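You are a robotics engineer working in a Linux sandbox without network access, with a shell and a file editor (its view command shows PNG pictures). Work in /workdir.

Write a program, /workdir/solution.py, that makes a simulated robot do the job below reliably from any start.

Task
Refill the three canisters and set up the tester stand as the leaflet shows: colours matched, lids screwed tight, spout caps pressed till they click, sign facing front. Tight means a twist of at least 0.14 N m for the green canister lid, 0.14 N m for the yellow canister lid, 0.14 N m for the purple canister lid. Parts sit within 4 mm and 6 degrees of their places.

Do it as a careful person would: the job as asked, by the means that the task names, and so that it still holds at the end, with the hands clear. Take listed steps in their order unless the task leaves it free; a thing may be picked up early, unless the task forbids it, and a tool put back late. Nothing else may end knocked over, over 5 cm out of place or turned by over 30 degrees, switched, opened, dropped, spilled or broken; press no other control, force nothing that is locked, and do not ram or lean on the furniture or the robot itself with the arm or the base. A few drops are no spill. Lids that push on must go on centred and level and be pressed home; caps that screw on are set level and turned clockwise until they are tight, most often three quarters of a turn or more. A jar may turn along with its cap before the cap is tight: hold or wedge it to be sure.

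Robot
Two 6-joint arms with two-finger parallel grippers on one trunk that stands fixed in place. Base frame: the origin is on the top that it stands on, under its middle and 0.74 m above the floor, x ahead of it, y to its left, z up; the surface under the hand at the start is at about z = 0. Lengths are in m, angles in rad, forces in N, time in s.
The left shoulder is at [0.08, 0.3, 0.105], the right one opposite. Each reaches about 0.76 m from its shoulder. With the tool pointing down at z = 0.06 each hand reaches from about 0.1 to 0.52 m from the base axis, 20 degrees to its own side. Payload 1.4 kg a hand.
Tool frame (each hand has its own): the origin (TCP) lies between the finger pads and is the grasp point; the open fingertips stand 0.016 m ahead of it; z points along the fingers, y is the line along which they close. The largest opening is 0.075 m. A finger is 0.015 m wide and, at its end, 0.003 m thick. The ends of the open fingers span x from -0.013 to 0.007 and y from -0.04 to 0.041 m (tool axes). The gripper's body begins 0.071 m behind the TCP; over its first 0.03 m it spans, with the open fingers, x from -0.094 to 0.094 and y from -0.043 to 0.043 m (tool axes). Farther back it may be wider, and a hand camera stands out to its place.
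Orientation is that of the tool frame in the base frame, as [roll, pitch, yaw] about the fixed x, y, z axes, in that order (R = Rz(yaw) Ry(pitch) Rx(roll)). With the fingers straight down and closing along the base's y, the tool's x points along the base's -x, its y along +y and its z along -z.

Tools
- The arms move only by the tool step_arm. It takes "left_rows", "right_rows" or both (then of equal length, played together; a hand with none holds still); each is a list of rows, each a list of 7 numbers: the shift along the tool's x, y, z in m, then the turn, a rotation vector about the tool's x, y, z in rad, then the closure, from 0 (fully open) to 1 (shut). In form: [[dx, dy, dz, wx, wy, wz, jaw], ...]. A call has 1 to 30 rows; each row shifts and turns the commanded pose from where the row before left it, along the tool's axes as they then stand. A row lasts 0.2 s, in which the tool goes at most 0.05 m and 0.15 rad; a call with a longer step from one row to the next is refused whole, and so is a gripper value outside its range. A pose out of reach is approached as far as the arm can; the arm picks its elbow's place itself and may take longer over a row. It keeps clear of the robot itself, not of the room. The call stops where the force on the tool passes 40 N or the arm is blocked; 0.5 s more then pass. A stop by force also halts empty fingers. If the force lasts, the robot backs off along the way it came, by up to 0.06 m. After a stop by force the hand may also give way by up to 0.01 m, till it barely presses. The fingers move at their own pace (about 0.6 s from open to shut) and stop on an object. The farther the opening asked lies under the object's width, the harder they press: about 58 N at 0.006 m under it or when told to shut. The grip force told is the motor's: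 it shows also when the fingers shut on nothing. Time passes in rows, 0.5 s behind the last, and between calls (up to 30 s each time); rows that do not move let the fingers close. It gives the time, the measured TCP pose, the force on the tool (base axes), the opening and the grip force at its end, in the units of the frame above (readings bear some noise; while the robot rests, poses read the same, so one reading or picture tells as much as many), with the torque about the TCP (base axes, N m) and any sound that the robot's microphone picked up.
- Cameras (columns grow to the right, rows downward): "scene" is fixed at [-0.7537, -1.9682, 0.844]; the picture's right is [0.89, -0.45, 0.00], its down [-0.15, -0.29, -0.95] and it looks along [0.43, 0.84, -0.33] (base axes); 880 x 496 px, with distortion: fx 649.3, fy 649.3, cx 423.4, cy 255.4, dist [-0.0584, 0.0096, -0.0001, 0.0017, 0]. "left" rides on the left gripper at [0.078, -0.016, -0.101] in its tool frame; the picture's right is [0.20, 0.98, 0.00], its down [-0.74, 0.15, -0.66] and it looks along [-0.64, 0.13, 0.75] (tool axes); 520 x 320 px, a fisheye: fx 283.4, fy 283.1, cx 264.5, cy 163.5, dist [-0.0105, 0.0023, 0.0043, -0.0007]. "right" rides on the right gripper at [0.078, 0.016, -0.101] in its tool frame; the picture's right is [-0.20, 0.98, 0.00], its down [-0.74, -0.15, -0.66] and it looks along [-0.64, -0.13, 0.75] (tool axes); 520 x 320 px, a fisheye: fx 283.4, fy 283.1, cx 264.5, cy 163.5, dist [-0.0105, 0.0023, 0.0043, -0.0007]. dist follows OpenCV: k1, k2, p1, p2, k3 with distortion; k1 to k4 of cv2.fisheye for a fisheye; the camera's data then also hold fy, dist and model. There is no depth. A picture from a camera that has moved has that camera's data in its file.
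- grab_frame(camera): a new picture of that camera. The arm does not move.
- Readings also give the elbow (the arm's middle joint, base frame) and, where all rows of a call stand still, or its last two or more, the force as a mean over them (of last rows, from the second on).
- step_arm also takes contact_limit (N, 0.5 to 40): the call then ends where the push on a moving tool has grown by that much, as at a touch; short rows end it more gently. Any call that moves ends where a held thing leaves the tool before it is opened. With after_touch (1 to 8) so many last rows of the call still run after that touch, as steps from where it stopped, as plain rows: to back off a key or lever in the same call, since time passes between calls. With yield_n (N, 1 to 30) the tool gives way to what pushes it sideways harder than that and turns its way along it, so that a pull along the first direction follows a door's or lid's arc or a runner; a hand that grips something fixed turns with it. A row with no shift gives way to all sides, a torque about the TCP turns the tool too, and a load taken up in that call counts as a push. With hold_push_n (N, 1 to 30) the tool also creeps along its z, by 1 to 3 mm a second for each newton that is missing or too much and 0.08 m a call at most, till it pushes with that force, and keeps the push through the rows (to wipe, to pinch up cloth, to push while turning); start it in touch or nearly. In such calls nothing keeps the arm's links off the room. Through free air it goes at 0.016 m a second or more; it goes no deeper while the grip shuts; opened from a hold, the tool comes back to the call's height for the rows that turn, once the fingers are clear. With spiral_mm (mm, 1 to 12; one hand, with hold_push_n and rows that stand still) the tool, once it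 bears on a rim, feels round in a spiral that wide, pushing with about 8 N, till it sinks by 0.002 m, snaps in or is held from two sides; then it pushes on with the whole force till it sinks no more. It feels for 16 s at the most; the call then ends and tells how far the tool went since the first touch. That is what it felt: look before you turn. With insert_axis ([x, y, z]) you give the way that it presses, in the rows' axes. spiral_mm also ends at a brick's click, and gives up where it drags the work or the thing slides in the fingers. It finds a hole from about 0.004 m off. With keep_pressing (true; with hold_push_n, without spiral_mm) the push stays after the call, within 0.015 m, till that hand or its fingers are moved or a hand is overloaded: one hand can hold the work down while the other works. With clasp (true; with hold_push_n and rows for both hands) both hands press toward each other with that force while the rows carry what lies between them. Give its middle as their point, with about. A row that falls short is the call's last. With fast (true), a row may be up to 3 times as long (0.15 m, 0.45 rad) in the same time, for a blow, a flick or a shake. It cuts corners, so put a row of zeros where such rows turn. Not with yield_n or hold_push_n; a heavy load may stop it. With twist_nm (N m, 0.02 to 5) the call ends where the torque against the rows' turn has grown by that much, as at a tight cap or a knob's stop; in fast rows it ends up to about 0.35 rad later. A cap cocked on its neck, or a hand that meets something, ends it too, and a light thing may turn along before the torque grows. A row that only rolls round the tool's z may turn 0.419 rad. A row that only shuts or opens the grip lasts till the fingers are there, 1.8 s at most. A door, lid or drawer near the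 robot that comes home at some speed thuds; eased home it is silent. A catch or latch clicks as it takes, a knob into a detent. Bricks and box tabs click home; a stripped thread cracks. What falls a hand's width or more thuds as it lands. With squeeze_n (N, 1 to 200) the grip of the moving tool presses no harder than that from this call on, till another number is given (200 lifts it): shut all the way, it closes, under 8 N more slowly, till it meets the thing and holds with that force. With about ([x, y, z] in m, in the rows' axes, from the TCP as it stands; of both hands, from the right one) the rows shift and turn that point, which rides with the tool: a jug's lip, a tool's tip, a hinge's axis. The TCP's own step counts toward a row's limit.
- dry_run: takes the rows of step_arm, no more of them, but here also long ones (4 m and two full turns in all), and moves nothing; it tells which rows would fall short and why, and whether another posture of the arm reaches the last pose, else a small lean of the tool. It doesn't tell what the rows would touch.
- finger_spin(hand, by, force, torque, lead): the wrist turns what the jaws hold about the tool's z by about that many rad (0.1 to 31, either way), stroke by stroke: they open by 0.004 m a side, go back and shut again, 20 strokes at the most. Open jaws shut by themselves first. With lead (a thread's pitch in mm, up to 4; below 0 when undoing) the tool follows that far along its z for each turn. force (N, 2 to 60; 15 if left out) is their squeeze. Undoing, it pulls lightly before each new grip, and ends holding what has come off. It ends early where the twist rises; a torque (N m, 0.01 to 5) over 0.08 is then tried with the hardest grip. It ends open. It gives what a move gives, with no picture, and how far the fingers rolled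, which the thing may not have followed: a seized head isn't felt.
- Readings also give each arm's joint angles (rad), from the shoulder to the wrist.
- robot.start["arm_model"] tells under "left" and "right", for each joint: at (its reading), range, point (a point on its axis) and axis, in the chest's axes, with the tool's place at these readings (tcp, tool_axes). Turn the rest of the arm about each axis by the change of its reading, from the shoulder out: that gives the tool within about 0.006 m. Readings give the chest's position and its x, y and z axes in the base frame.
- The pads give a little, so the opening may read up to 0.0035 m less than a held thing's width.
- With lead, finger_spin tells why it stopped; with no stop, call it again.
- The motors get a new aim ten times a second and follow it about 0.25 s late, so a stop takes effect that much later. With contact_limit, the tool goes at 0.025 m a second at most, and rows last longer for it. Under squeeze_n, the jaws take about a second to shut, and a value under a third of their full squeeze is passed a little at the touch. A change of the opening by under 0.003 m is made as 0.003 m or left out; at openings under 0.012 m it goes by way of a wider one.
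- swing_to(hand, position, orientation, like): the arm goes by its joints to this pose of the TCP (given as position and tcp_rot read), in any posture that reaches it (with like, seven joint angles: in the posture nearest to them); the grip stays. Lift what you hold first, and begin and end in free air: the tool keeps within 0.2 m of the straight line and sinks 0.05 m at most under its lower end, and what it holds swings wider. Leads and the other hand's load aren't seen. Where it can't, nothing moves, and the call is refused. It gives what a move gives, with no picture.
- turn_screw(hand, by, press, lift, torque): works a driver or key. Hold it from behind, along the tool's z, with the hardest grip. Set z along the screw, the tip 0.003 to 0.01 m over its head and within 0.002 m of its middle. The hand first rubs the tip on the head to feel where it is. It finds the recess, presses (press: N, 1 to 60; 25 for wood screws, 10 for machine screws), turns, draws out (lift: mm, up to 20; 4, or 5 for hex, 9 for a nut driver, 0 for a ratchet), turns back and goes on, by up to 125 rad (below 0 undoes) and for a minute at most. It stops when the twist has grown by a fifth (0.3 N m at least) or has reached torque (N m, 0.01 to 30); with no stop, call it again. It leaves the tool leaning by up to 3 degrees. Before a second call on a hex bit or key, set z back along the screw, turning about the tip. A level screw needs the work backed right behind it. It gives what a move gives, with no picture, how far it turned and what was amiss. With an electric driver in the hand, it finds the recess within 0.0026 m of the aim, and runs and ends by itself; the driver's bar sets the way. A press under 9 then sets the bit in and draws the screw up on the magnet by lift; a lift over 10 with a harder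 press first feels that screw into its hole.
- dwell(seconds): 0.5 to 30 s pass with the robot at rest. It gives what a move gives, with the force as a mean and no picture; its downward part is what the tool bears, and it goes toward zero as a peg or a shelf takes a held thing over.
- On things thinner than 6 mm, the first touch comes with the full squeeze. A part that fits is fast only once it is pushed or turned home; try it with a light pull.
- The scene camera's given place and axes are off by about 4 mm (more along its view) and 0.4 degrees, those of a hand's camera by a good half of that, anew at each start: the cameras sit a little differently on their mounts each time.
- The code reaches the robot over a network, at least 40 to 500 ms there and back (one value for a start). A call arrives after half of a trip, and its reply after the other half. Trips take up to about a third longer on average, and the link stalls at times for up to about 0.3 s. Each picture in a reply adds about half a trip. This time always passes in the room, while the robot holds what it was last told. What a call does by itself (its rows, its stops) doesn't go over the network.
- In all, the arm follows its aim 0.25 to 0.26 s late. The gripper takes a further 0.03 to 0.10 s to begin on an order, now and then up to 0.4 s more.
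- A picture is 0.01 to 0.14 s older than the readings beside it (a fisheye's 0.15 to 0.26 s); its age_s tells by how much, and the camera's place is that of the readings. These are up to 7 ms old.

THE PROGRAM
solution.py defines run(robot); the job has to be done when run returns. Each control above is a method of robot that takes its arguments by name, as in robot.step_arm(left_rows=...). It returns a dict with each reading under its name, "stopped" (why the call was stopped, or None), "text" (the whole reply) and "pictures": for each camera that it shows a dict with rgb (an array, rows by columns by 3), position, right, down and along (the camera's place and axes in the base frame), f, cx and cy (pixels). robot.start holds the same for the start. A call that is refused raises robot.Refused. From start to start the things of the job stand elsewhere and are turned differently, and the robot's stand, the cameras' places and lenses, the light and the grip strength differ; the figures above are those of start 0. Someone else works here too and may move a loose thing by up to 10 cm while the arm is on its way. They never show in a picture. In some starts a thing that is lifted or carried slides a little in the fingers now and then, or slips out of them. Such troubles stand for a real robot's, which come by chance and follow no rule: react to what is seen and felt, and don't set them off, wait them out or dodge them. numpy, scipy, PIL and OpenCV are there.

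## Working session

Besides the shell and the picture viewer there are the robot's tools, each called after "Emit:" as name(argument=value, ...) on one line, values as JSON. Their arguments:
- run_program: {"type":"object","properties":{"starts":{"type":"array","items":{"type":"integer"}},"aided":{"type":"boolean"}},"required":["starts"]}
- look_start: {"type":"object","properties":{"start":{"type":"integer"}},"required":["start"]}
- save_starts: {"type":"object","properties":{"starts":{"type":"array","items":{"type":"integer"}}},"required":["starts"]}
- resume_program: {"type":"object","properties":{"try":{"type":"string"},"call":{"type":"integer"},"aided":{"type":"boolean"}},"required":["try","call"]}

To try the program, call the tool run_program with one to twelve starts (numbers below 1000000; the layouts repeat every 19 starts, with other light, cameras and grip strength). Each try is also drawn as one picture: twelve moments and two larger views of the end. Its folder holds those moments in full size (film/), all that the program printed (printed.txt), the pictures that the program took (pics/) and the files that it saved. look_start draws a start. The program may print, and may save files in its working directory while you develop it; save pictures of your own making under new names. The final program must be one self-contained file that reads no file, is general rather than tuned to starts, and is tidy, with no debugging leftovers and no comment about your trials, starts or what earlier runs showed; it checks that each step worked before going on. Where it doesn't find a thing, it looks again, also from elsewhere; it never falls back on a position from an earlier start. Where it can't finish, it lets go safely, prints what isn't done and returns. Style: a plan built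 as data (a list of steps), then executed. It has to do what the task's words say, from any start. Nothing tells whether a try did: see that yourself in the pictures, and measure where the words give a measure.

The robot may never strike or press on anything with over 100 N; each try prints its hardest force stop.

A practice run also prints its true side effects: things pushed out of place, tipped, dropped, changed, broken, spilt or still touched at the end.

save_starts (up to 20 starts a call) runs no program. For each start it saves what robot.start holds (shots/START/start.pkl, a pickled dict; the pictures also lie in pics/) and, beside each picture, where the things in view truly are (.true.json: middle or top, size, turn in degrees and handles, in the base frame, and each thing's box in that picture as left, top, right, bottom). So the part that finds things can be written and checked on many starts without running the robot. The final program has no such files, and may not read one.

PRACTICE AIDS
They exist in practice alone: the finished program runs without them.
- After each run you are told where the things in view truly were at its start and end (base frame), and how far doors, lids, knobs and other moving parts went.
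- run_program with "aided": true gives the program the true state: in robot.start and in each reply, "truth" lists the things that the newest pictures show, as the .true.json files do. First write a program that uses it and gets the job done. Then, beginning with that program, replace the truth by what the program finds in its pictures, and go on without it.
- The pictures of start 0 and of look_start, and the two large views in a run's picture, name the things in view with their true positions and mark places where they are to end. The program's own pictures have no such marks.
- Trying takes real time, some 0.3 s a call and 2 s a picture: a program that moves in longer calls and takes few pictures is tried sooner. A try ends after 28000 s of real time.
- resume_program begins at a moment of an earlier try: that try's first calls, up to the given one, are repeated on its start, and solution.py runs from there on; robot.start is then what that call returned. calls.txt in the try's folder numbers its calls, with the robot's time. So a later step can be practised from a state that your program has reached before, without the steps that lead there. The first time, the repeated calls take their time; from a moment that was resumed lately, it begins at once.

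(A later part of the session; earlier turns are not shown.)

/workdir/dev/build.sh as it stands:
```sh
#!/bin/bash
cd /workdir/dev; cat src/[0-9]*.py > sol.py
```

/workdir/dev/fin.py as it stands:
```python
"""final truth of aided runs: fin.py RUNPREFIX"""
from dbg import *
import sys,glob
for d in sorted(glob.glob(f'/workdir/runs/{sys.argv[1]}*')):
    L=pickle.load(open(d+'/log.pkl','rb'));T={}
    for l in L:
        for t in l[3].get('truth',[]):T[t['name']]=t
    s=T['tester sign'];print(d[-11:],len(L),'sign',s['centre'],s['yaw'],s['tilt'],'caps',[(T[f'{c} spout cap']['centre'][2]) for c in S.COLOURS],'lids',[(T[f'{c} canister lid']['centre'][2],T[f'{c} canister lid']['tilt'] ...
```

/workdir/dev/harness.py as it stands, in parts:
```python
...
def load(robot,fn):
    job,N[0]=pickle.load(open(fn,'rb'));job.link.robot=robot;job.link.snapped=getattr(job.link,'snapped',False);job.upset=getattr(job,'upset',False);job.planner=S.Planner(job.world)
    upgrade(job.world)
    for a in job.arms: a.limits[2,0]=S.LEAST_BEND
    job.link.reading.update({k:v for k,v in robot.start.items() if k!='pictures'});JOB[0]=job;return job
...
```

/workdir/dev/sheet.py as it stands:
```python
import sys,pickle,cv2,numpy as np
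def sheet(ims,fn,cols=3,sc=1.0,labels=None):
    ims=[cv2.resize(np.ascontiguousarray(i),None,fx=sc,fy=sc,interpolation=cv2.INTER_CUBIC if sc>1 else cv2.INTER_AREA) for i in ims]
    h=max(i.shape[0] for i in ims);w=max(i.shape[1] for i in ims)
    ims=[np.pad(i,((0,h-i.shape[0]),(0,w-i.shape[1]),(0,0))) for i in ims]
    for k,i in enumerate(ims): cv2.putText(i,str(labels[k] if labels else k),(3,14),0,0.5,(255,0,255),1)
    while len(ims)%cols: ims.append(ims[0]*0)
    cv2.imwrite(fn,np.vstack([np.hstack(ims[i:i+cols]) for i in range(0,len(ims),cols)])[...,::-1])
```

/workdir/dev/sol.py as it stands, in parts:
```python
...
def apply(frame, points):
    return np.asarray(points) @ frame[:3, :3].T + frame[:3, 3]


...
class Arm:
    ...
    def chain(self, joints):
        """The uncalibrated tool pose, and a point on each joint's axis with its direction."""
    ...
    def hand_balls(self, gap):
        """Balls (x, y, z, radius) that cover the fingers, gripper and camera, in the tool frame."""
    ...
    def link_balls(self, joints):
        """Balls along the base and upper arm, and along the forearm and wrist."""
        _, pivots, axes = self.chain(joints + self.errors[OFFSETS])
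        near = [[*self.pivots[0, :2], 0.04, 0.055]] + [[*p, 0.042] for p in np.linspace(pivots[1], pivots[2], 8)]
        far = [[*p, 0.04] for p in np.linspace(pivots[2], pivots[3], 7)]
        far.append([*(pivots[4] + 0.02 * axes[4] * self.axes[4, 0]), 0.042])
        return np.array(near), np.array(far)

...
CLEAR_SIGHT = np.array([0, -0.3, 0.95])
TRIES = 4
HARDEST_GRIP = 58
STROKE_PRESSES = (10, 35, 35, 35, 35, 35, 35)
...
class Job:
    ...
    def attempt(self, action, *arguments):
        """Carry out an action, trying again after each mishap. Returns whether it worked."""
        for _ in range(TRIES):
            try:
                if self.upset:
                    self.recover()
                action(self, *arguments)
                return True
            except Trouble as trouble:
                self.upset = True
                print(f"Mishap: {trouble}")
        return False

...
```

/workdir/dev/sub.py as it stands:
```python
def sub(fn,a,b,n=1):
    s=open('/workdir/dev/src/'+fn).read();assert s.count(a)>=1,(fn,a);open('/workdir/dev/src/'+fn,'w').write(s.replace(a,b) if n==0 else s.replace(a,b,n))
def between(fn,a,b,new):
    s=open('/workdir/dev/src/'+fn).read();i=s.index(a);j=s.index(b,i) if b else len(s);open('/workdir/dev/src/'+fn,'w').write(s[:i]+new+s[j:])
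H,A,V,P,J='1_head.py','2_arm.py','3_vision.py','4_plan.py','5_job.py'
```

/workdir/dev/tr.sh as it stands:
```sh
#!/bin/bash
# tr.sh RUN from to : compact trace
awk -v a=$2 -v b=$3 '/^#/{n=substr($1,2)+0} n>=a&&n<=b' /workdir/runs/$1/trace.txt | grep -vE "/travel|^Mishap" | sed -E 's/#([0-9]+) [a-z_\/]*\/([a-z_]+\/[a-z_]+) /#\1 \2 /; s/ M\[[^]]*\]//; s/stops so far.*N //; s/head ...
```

```bash
cd /workdir/dev && python fin.py 053; for d in ../runs/053*; do echo -n "$(grep -c 'slot_in/move' $d/trace.txt) "; done; echo; ./tr.sh 053_start55 335 372 210; echo; ./tr.sh 053_start56 360 385 200; echo;  ./tr.sh 053_start63 184 202 200; ./tr.sh 053_start58 186 200 200
```

```text
053_start55 560 sign [0.27, -0.07, 0.029] -90.0 0 caps [0.117, 0.117, 0.117] lids [(0.104, 0), (0.104, 0), (0.104, 0)] rolls [0.061, 0.061, 0.061]
053_start56 594 sign [0.27, 0.13, 0.029] -90.0 0 caps [0.117, 0.117, 0.117] lids [(0.104, 0), (0.104, 0), (0.104, 0)] rolls [0.061, 0.061, 0.061]
053_start57 540 sign [0.271, -0.07, 0.029] -90.0 2 caps [0.117, 0.117, 0.117] lids [(0.104, 0), (0.104, 0), (0.104, 0)] rolls [0.061, 0.061, 0.061]
053_start58 558 sign [0.27, -0.17, 0.029] -90.0 0 caps [0.117, 0.117, 0.117] lids [(0.104, 0), (0.104, 0), (0.104, 0)] rolls [0.061, 0.061, 0.061]
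053_start59 574 sign [0.27, -0.17, 0.029] -90.0 0 caps [0.117, 0.117, 0.117] lids [(0.104, 0), (0.104, 0), (0.104, 0)] rolls [0.061, 0.061, 0.061]
053_start60 568 sign [0.27, -0.07, 0.029] -90.0 0 caps [0.117, 0.117, 0.117] lids [(0.104, 0), (0.104, 0), (0.104, 0)] rolls [0.061, 0.061, 0.061]
053_start61 553 sign [0.27, 0.03, 0.029] -90.0 0 caps [0.117, 0.117, 0.117] lids [(0.104, 0), (0.104, 0), (0.104, 0)] rolls [0.061, 0.061, 0.061]
053_start62 525 sign [0.27, 0.03, 0.029] -90.0 1 caps [0.117, 0.117, 0.117] lids [(0.104, 0), (0.104, 0), (0.104, 0)] rolls [0.061, 0.061, 0.061]
053_start63 550 sign [0.269, 0.08, 0.029] -90.0 2 caps [0.117, 0.117, 0.117] lids [(0.104, 0), (0.104, 0), (0.104, 0)] rolls [0.061, 0.061, 0.061]
053_start64 528 sign [0.27, 0.33, 0.029] -90.0 1 caps [0.117, 0.117, 0.117] lids [(0.104, 0), (0.104, 0), (0.104, 0)] rolls [0.061, 0.061, 0.061]
053_start65 570 sign [0.27, 0.031, 0.029] -90.0 0 caps [0.117, 0.117, 0.117] lids [(0.104, 0), (0.104, 0), (0.104, 0)] rolls [0.061, 0.061, 0.061]
053_start66 561 sign [0.27, 0.029, 0.029] -90.0 1 caps [0.117, 0.117, 0.117] lids [(0.104, 0), (0.104, 0), (0.104, 0)] rolls [0.061, 0.061, 0.061]
1 1 1 1 2 1 1 1 1 1 1 1 
#335 steer/move 1 l p[ 88. 123.2 42.4] F[ 0. -2. 0.] g60.8/15.7 
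#336 steer/move 1 l p[ 88. 122.6 41.8] F[ 1. -2. -0.] g60.8/16.8 
#337 look l d0.0/0.00 [plid] held[-2.8 0.2 7.5] true[0.091, 0.121, 0.036] tilt0
#338 steer/move 1 l p[ 88.7 121.2 40.3] F[ 0. -2. 1.] g60.8/15.7 
#339 steer/move 1 l p[ 88.1 122.2 39.4] F[1. 0. 1.] g60.8/15.9 
#340 insert/move 1 {'contact_limit': 10} l p[ 88.1 121.6 17. ] F[ 0. -1. 5.] g60.8/16.6 
#341 look l d0.0/0.00 [plid] held[-2.9 0.2 7.5] true[0.091, 0.12, 0.012] tilt0
#342 let_go/set_gap 1 l p[ 88.2 121.9 17. ] F[-0. -0. 0.] g74.8/0.1 
#343 rise/move 2 l p[ 87.3 126.4 56.3] F[ 0. 0. -2.] g74.8/0.1 
#344 look l d0.6/0.26 [plid rsig] true[0.091, 0.12, 0.012] tilt0
#347 look r d1.5/0.55 [ sta plid gcap rsig] true[0.091, 0.12, 0.012] tilt0
#348 approach/move 2 r p[ 87.9 121.2 27.5] F[1. 2. 1.] g75.2/0.1 right hand out of reach, approached as far as the arm can: row 2 (row 2: the arm would meet the robot's body; short by 0.005 m and 0.0 rad)
!! TROUBLE the right arm was stopped at the end of its reach
#349 attempt/recover dwell {'seconds': 0.5} l p[318.6 317.8 397.5] F[ 0. -1. -2.] g74.8/0.0 
#349 attempt/recover dwell {'seconds': 0.5} r p[ 87.9 121.2 27.5] F[-0. 0. 1.] g75.2/0.0 
#350 attempt/recover 1 r p[ 87.9 121.2 27.5] F[1. 1. 1.] g75.2/0.2 
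#351 rise/move 2 r p[ 88.2 119.2 75.5] F[-1. -3. -2.] g75.2/0.1 
#353 look r d1.3/0.32 [ sta plid rsig] true[0.091, 0.12, 0.012] tilt0
#354 approach/move 2 r p[ 88.8 121.9 44.7] F[1. 2. 1.] g75.2/0.1 right hand out of reach, approached as far as the arm can: row 2 (row 2: the arm would meet the robot's body; short by 0.023 m and 0.0 rad)
!! TROUBLE the right arm was stopped at the end of its reach
#355 attempt/recover dwell {'seconds': 0.5} l p[318.7 317.4 397.7] F[ 0. -1. -1.] g74.8/0.0 
#355 attempt/recover dwell {'seconds': 0.5} r p[ 88.7 121.4 44.8] F[-0. 1. 1.] g75.2/0.0 
#356 attempt/recover 1 r p[ 88.7 121.1 43.5] F[0. 1. 1.] g75.2/0.1 
#357 rise/move 2 r p[ 88.3 119.8 103.2] F[-0. -6. -2.] g75.2/0.1 
#359 look r d2.2/0.42 [plid rsig] true[0.091, 0.12, 0.012] tilt0
#360 approach/move 2 r p[ 89. 121.3 27.9] F[-1. 2. 2.] g75.2/0.1 
#361 steer/move 1 r p[ 90.3 119.4 20.8] F[-0. 0. 2.] g75.2/0.1 
#362 steer/move 1 r p[ 89.2 117.6 15.4] F[-0. -5. -1.] g75.2/0.1 
#363 look r d1.3/0.13 [plid] true[0.091, 0.12, 0.012] tilt0
#364 steer/move 1 r p[ 89. 118.5 16.8] F[ 0. -3. -1.] g75.2/0.0 
#365 grip/set_gap 1 {'squeeze_n': 20} r p[ 89.7 118.9 16.9] F[1. 1. 1.] g60.8/16.9 
#366 rise/move 2 r p[ 87.9 118.1 54. ] F[ 0. 1. -2.] g60.8/16.1 
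#367 look r d1.2/0.08 [plid rsig] held[ 0.5 -0.2 7.2] true[0.09, 0.119, 0.048] tilt1
#369 look r d1.4/0.43 [ sta glid ylid plid pcan ycap rsig] seat[ 1.1 3.5 29.4] tilt[-1.2 -1.2] held[ 0.6 -0.3 7.2] true[0.338, -0.163, 0.139] tilt1
#370 steer/move 1 r p[ 325.4 -172.8 130.3] F[1. 1. 2.] g60.8/16.3 
#371 steer/move 1 r p[ 326.9 -172.  127.6] F[-1. -0. -1.] g60.8/16.8 
#372 look r d0.6/0.25 [ sta glid plid ycap rsig] seat[-0.2 -1.4 12.3] tilt[0.4 0.5] held[ 0.6 -0.3 7.2] true[0.335, -0.166, 0.122] tilt1

#360 screw/set_gap 1 l p[337.4 127.3 108.6] F[-2. 1. 0.] g74.6/0.0 
#361 look l d1.2/0.35 [ sta glid ylid pcan gcap ycap rsig] seat[ 0.3 0.6 -5.6] tilt[-0.3 -0.2] true[0.336, 0.131, 0.104] tilt0
#362 screw/press 23 l p[333. 122.2 104.8] F[-1. 2. -1.] g74.6/0.0 
#363 rise/move 2 l p[330.9 123.8 151.8] F[-2. 1. -2.] g74.6/0.0 
#364 look l d1.6/0.29 [ sta glid ylid plid pcan] seat[ 0.1 0.5 -5.7] tilt[-0.3 -0.3] true[0.336, 0.131, 0.104] tilt0
== place ['purple lid'] after call 364 t=496
#366 look l d1.5/0.23 [plid] true[0.243, 0.388, 0.012] tilt0
!! TROUBLE the purple lid is not where it was
#367 attempt/recover dwell {'seconds': 0.5} l p[286.6 422.8 67.4] F[ 0. -1. 0.] g74.6/0.1 
#367 attempt/recover dwell {'seconds': 0.5} r p[ 313.6 -324.4 398.1] F[ 0. 0. -0.] g58.2/0.1 
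#368 attempt/recover 1 l p[285.8 423.  66.7] F[-0. 1. 0.] g74.6/0.0 
#369 rise/move 2 l p[284. 421.8 120.9] F[-1. -0. -2.] g74.6/0.1 
#371 look l d1.5/0.45 [ sta] true[0.216, 0.364, 0.012] tilt0
!! TROUBLE the purple lid is not where it was
#372 attempt/recover dwell {'seconds': 0.5} l p[259.2 398.5 65.2] F[0. 2. 1.] g74.6/0.1 
#372 attempt/recover dwell {'seconds': 0.5} r p[ 313.6 -324.4 398.1] F[0. 0. 0.] g58.2/0.1 
#373 attempt/recover 1 l p[259. 399.  65.2] F[2. 2. 1.] g74.6/0.1 
#374 rise/move 2 l p[256.3 397.5 119.3] F[-1. -0. -3.] g74.6/0.1 
#376 look l d0.9/0.45 [glid]
#378 look l d0.2/0.06 []
#380 look l d0.1/0.03 [plid] true[0.216, 0.364, 0.012] tilt0
#382 look l d0.5/0.22 [ sta plid] true[0.216, 0.364, 0.012] tilt0
#383 approach/move 2 l p[216.1 359.1 21.1] F[ 1. -1. 1.] g74.6/0.0 
#384 steer/move 1 l p[215.5 357.9 16.5] F[-0. -0. 1.] g74.6/0.0 
#385 look l d0.3/0.10 [plid] true[0.216, 0.364, 0.012] tilt0

#184 look l d0.6/0.06 [ sta ycan pcan ycap pcap] seat[ 0.2 1.2 33. ] tilt[-0.2 -0.1] held[-2.1 0.1 6.1] true[0.336, -0.014, 0.094] tilt1
#185 let_go/set_gap 1 l p[336.3 -12.6 123.1] F[-1. -0. -0.] g58.1/0.0 
#186 rise/move 2 l p[336.5 -12.4 190.3] F[-4. 4. -5.] g58.1/0.1 
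#187 look l d0.6/0.22 [ycan pcan ycap pcap] seat[-0.1 -0. -0. ] tilt[ 0. -0.] true[0.336, -0.016, 0.061] tilt0
== place ['green lid'] after call 187 t=329
#189 look l d0.9/0.23 [ylid plid glid] true[0.19, 0.552, 0.012] tilt0
!! TROUBLE the green lid is not where it was
#190 attempt/recover dwell {'seconds': 0.5} l p[198.9 450.7 66.1] F[2. 1. 1.] g75.0/0.1 
#190 attempt/recover dwell {'seconds': 0.5} r p[ 312.7 -322.7 413.3] F[0. 1. 0.] g57.9/0.1 
#191 attempt/recover 1 l p[199.3 450.3 66.1] F[1. 2. 0.] g75.0/0.1 
#192 rise/move 2 l p[196.6 448.4 120.8] F[-0. -1. -2.] g75.0/0.0 
#194 look l d0.3/0.11 [plid glid] true[0.19, 0.552, 0.012] tilt0
!! TROUBLE the green lid is not where it was
#195 attempt/recover dwell {'seconds': 0.5} l p[195.3 520.8 71. ] F[ 1. -1. 1.] g75.0/0.0 
#195 attempt/recover dwell {'seconds': 0.5} r p[ 312.8 -322.3 413.3] F[1. 1. 0.] g57.9/0.1 
#196 attempt/recover 1 l p[195.7 520.5 71. ] F[ 0. -0. 1.] g75.0/0.1 
#197 rise/move 2 l p[195.3 519.1 124.9] F[-1. -0. -1.] g75.0/0.0 
#199 look l d0.4/0.21 [ sta glid ylid] true[0.19, 0.552, 0.012] tilt0
#200 approach/move 2 l p[191.5 552.3 20.8] F[2. 0. 1.] g75.0/0.1 
#201 steer/move 1 l p[190.8 551.1 16.7] F[-0. -1. 1.] g75.0/0.1 
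#202 look l d0.4/0.15 [glid ylid] true[0.19, 0.552, 0.012] tilt0
#186 look r d1.1/0.27 [ sta glid ylid plid gcap rsig] true[0.099, 0.087, 0.012] tilt0
#187 approach/move 2 r p[107.2 90.9 25.9] F[ 0. -0. 1.] g75.0/0.0 
#188 steer/move 1 r p[106.8 88.6 18.7] F[-0. -1. 2.] g75.0/0.1 
#189 look r d1.2/0.27 [glid rsig] true[0.099, 0.087, 0.012] tilt0
#190 grip/set_gap 1 {'squeeze_n': 20} r p[107.9 88.2 17.3] F[-0. -3. 0.] g61.0/17.3 
#191 rise/move 2 r p[107.2 85.4 51.1] F[ 1. -0. -1.] g61.0/17.5 
#192 look r d0.6/0.25 [ sta glid gcap rsig] held[-0.5 -0.2 6.4] true[0.099, 0.084, 0.044] tilt2
!! TROUBLE no clear route for the right arm
#194 look r d2.5/0.35 [ sta glid ylid plid] held[-0.6 -0.3 6.5] true[0.36, 0.057, 0.04] tilt0
#195 steer/move 1 r p[371.7 60.3 44.2] F[-2. -3. 0.] g61.0/17.2 
#196 steer/move 1 r p[372.1 60.9 43.2] F[1. 3. 1.] g61.0/17.3 
#197 look r d0.1/0.14 [ sta glid ylid plid] held[-0.5 -0.3 6.5] true[0.362, 0.06, 0.039] tilt1
#198 steer/move 1 r p[370.5 59.8 38. ] F[0. 0. 0.] g61.0/16.9 
#199 insert/move 1 {'contact_limit': 10} r p[370.7 61.2 15.8] F[3. 4. 6.] g61.0/17.7 
#200 look r d0.8/0.10 [ sta glid ylid plid] held[-0.6 -0.3 6.5] true[0.361, 0.06, 0.012] tilt0
```

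```bash
cd /workdir/dev && cat > t21.py <<'E'
from dbg import *
import sys,glob
rows=[]
for run in sorted(glob.glob('/workdir/runs/0[3-5]*_start*')):
    try: L=pickle.load(open(run+'/log.pkl','rb'));ck=sorted(glob.glob(run+'/ck*.pkl'))[-1];job=pickle.load(open(ck,'rb'))[0]
    except Exception as e: continue
    for n,name,kw,r,_ in L:
        if name!='step_arm':continue
        for arm in job.arms:
            if arm.side+'_rows' not in kw: continue
            j=np.array(r[arm.side+'_joint angles'])[S.JOINTS];T=arm.chain(j)[0]
            if np.hypot(*T[:2,3])>.25: continue
            arm.errors[:]=0
            hand=arm.hand_balls(r[arm.side+'_finger_gap']);hb=np.c_[S.apply(T,hand[:,:3]),hand[:,3]];near,far=arm.link_balls(j)
            d=[(np.hypot(b[:,0],b[:,1])-b[:,3]) for b in (hb,far)]
            body="robot's body" in r['text']
            rows.append((min(d[0].min(),d[1].min()),run[-11:],n,arm.side,round(d[0].min(),3),hb[d[0].argmin()].round(3),round(d[1].min(),3),body,T[:3,3].round(3),j.round(2)))
rows.sort(key=lambda r:r[0])
seen=set()
for r in rows:
    k=(r[1],r[2]//8,r[7])
    if k in seen: continue
    seen.add(k)
    if len(seen)<22 or r[7]: print(*r[1:])
E
python t21.py
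```

```text
/042_start3 108 left 0.041 [0.03  0.028 0.163 0.   ] 0.066 False [0.067 0.078 0.098] [ 1.41 -0.15  2.07  1.13  1.56  0.65]
/042_start3 211 left 0.049 [0.016 0.047 0.21  0.   ] 0.075 False [0.061 0.074 0.103] [ 1.44 -0.54  2.36  0.8   1.26 -0.56]
038_start36 106 right 0.05 [ 0.022 -0.045  0.249  0.   ] 0.069 False [ 0.074 -0.088  0.151] [ 1.43 -0.41  2.05  1.15  1.32 -0.62]
044_start50 153 right 0.05 [ 0.028 -0.042  0.189  0.   ] 0.07 False [ 0.077 -0.083  0.092] [ 1.42 -0.39  2.27  0.96  1.27 -0.91]
044_start50 148 right 0.051 [ 0.033 -0.038  0.252  0.   ] 0.073 False [ 0.082 -0.08   0.154] [ 1.4  -0.37  2.01  1.19  1.27 -0.9 ]
/042_start3 112 left 0.052 [0.036 0.038 0.203 0.   ] 0.065 False [0.065 0.081 0.139] [ 1.42 -0.14  1.9   1.31  1.56  0.65]
038_start36 112 right 0.053 [ 0.036 -0.038  0.239  0.   ] 0.07 False [ 0.067 -0.093  0.141] [ 1.43 -0.42  2.09  1.14  1.28 -0.64]
044_start51 267 left 0.059 [0.057 0.013 0.12  0.   ] 0.11 False [0.095 0.067 0.058] [1.26 0.07 2.04 1.09 1.51 0.69]
053_start61 344 left 0.061 [0.046 0.04  0.078 0.   ] 0.081 False [0.085 0.095 0.018] [ 1.36 -0.07  2.32  0.84  1.6   0.6 ]
053_start55 357 right 0.079 [-0.001  0.1    0.223  0.021] 0.062 False [0.075 0.136 0.108] [1.43 0.73 0.9  1.44 1.5  0.91]
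053_start55 354 right 0.08 [-0.001  0.101  0.164  0.021] 0.062 True [0.075 0.138 0.049] [1.43 0.72 1.16 1.19 1.5  0.91]
043_start42 333 left 0.096 [-0.008 -0.117  0.157  0.021] 0.062 False [ 0.085 -0.124  0.05 ] [1.43 0.65 1.25 1.21 1.61 1.2 ]
/042_start3 191 left 0.062 [0.061 0.008 0.094 0.   ] 0.115 False [0.097 0.057 0.031] [1.24 0.33 1.91 1.14 1.41 0.44]
044_start51 276 right 0.062 [0.015 0.082 0.17  0.021] 0.088 False [0.095 0.046 0.059] [1.34 0.32 1.71 1.13 1.56 1.55]
043_start42 336 left 0.101 [-0.007 -0.121  0.148  0.021] 0.063 False [ 0.085 -0.127  0.041] [1.43 0.68 1.24 1.2  1.61 1.2 ]
044_start53 364 right 0.063 [ 0.048 -0.041  0.084  0.   ] 0.088 False [ 0.086 -0.094  0.022] [ 1.33 -0.08  2.32  0.85  1.57  0.57]
053_start56 179 left 0.064 [ 0.055 -0.032  0.153  0.   ] 0.068 False [ 0.105 -0.071  0.09 ] [ 1.42  0.3   1.61  0.99  1.33 -0.65]
038_start37 169 left 0.064 [ 0.042 -0.048  0.159  0.   ] 0.07 False [ 0.106 -0.073  0.082] [ 1.4   0.33  1.59  1.03  1.26 -0.94]
/042_start3 178 left 0.064 [0.048 0.042 0.114 0.   ] 0.11 False [0.073 0.075 0.037] [ 1.25 -0.2   2.39  0.72  1.34  0.5 ]
043_start42 344 left 0.097 [-0.006 -0.118  0.161  0.021] 0.064 False [ 0.083 -0.122  0.052] [1.43 0.68 1.2  1.27 1.59 1.19]
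041_start33 151 left 0.065 [ 0.06  -0.026  0.15   0.   ] 0.085 False [ 0.123 -0.035  0.08 ] [ 1.35  0.15  1.83  0.87  1.37 -0.5 ]
053_start55 348 right 0.095 [0.068 0.067 0.089 0.   ] 0.067 True [0.073 0.137 0.033] [1.41 0.64 1.36 1.08 1.5  1.43]
/042_start6 100 right 0.145 [ 0.076 -0.123  0.116  0.   ] 0.267 True [ 0.107 -0.124  0.114] [0.22 0.04 2.63 1.26 0.47 0.72]
```

```bash
cd /workdir/dev && python - <<'E'
from sub import *
sub(J,"TRIES = 4\n","TRIES, ATTEMPTS = 4, 7\n")
sub(J,'''Returns whether it worked."""
        for _ in range(TRIES):''','''Returns whether it worked."""
        for _ in range(ATTEMPTS):''')
E
./build.sh; grep -n "TRIES\|ATTEMPTS" sol.py; ./tr.sh 053_start59 525 574 200
```

```text
1208:TRIES, ATTEMPTS = 4, 7
1337:        for _ in range(TRIES):
1385:        for _ in range(TRIES):
1433:        for _ in range(2 * TRIES):
1504:        for _ in range(TRIES):
1540:        for _ in range(ATTEMPTS):
#525 grip/set_gap 1 {'squeeze_n': 40} l p[ 173.5 -189.9  50.8] F[ 1. -3. 0.] g2.1/48.1 
#526 rise/move 1 l p[ 173.7 -187.2  80.6] F[-3. 4. -3.] g2.1/48.2 
#527 look l d0.8/0.16 [ sta plid pcan rsig] held[-4.3 0.1 5.7] true[0.173, -0.194, 0.058] tilt1
#529 square_up/press 1 l p[ 266.2 -166.6  73.8] F[ 1. -2. 0.] g2.1/48.5 
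#530 look l d0.9/0.17 [ sta ylid ycan rsig] seat[-1.2 -1.9 22. ] tilt[ 0.5 -0.9] held[-4.6 0.1 5.5] true[0.27, -0.172, 0.051] tilt1
#531 steer/move 1 l p[ 268.1 -162.4  71.5] F[ 2. -4. 1.] g2.1/48.3 
#532 square_up/move 1 l p[ 267.7 -162.  61.2] F[ 2. -6. 2.] g2.1/48.1 
#533 square_up/press 2 l p[ 267.6 -159.7  59.6] F[-2. 2. 6.] g2.1/48.2 
#534 square_up/press 1 l p[ 267.5 -160.7  60. ] F[-4. 6. -1.] g2.1/48.5 
#535 square_up/press 1 l p[ 267.6 -163.4  69. ] F[-3. 4. -2.] g2.1/48.4 
#536 slot_in/press 2 l p[ 266.4 -161.1  83.5] F[ 2. -5. 0.] g2.1/47.8 
#537 look l d1.0/0.23 [ sta ylid ycan rsig] seat[ 4.4 -5.3 35.5] tilt[-6.6 10.6] held[-5.  0.  4.7] true[0.273, -0.17, 0.063] tilt12
#538 steer/move 1 l p[ 265.3 -155.9  78.8] F[ 2. -3. 1.] g2.1/48.2 
#539 steer/move 1 l p[ 265.6 -158.2  81.3] F[ 3. -5. 0.] g2.1/48.5 
#540 look l d0.8/0.17 [ sta ylid ycan rsig] seat[ 3.2 -3. 32.6] tilt[-7.1 11.4] held[-5.  0.  4.6] true[0.271, -0.169, 0.061] tilt13
#541 steer/move 1 l p[ 265.3 -159.8  80.9] F[ 0. 1. -0.] g2.1/48.3 
#542 steer/move 1 l p[ 265.3 -160.3  79.7] F[ 2. -2. 1.] g2.1/48.0 
#543 slot_in/move 1 l p[ 264.5 -158.6  72.5] F[ 0. -0. 1.] g2.1/48.2 
#544 follow/press 14 l p[ 268.1 -182.6  55.2] F[-2. 3. -2.] g2.1/48.2 
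#545 follow/press 14 l p[ 268.3 -158.  58.3] F[-2. 1. -1.] g2.1/48.7 
#546 follow/press 7 l p[ 268.1 -163.6  51.8] F[-3. 6. 5.] g2.1/48.2 
#547 slot_in/press 1 l p[ 267.8 -164.7  54. ] F[-2. 4. 1.] g2.1/48.2 
#548 look l d1.6/0.43 [ sta ycan] seat[-0.2 -4.6 5.1] tilt[0.2 1.6] held[-5.  0.  4.6] true[0.27, -0.171, 0.033] tilt4
#549 slot_in/press 1 l p[ 268.3 -165.1  71.5] F[ 0. -1. -1.] g2.1/48.3 
#550 square_up/press 1 l p[ 269.6 -161.8  71.9] F[-1. 2. -2.] g2.1/47.9 
#551 look l d0.6/0.16 [ sta ylid ycan rsig] seat[ 1.9 2.5 20.8] tilt[ 0.1 -0.5] held[-4.9 0.  4.6] true[0.272, -0.165, 0.049] tilt6
#552 steer/move 1 l p[ 266.1 -162.5  71.1] F[-0. 1. -2.] g2.1/47.8 
#553 steer/move 1 l p[ 265.9 -162.8  71.2] F[-0. 3. -1.] g2.1/48.3 
#554 square_up/move 1 l p[ 271.4 -168.6  63.6] F[ 2. -3. 2.] g2.1/48.3 
#555 square_up/press 2 l p[ 274.6 -164.1  58. ] F[-0. -1. 4.] g2.1/49.1 
#556 square_up/press 1 l p[ 274.6 -164.9  59. ] F[-2. 3. -0.] g2.1/48.4 
#557 square_up/press 1 l p[ 272. -162.9  63.7] F[-2. 5. -2.] g2.1/48.1 
#558 slot_in/press 2 l p[ 267.9 -160.  83.4] F[ 2. -4. 0.] g2.1/48.0 
#559 look l d0.5/0.12 [ sta ylid ycan rsig] seat[ 4.9 -4.3 35.8] tilt[-6.5 10.6] held[-5.5 0.  3.9] true[0.273, -0.168, 0.062] tilt9
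#560 steer/move 1 l p[ 265.7 -157.  78.5] F[ 3. -4. 1.] g2.1/48.1 
#561 steer/move 1 l p[ 263.1 -157.7  78.2] F[ 3. -4. -0.] g2.1/48.2 
#562 look l d0.5/0.13 [ sta ylid ycan rsig] seat[ 0.4 -3.6 32. ] tilt[-6.8 11.4] held[-5.7 0.1 3.8] true[0.268, -0.167, 0.058] tilt9
#563 steer/move 1 l p[ 264.4 -158.5  78.3] F[0. 0. 0.] g2.1/47.7 
#564 steer/move 1 l p[ 264.2 -159.7  79. ] F[ 1. -1. 0.] g2.1/48.4 
#565 slot_in/move 1 l p[ 264.7 -162.7  74.4] F[-1. 3. 1.] g2.1/48.0 
#566 follow/press 14 l p[ 268.4 -172.6  56.3] F[-1. 2. 0.] g2.1/47.5 
#567 follow/press 14 l p[ 268.9 -157.9  59.6] F[-2. 2. 1.] g2.1/48.1 
#568 follow/press 7 l p[ 269. -163.1  50.1] F[-2. 5. 4.] g2.1/47.8 
#569 slot_in/press 1 l p[ 268.1 -164.7  51.9] F[1. 1. 2.] g2.1/48.1 
#570 look l d0.6/0.17 [ sta ycan rsig] seat[ 0.1 -2.8 3.4] tilt[0.1 0.7] held[-5.6 0.  3.7] true[0.27, -0.17, 0.031] tilt2
#571 let_go/set_gap 1 l p[ 268.9 -161.6  50.4] F[-1. 2. 0.] g17.2/0.2 
#572 rise/move 1 l p[ 264.4 -154.4  72.2] F[-4. 7. -2.] g17.2/0.1 
#573 look l d1.2/0.09 [ sta ylid ycan rsig] seat[-0. -0.  0.4] tilt[-0.3 -0.1] true[0.27, -0.17, 0.029] tilt0
== straighten ['sign'] after call 573 t=801
== stand_back [] after call 573 t=801
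```

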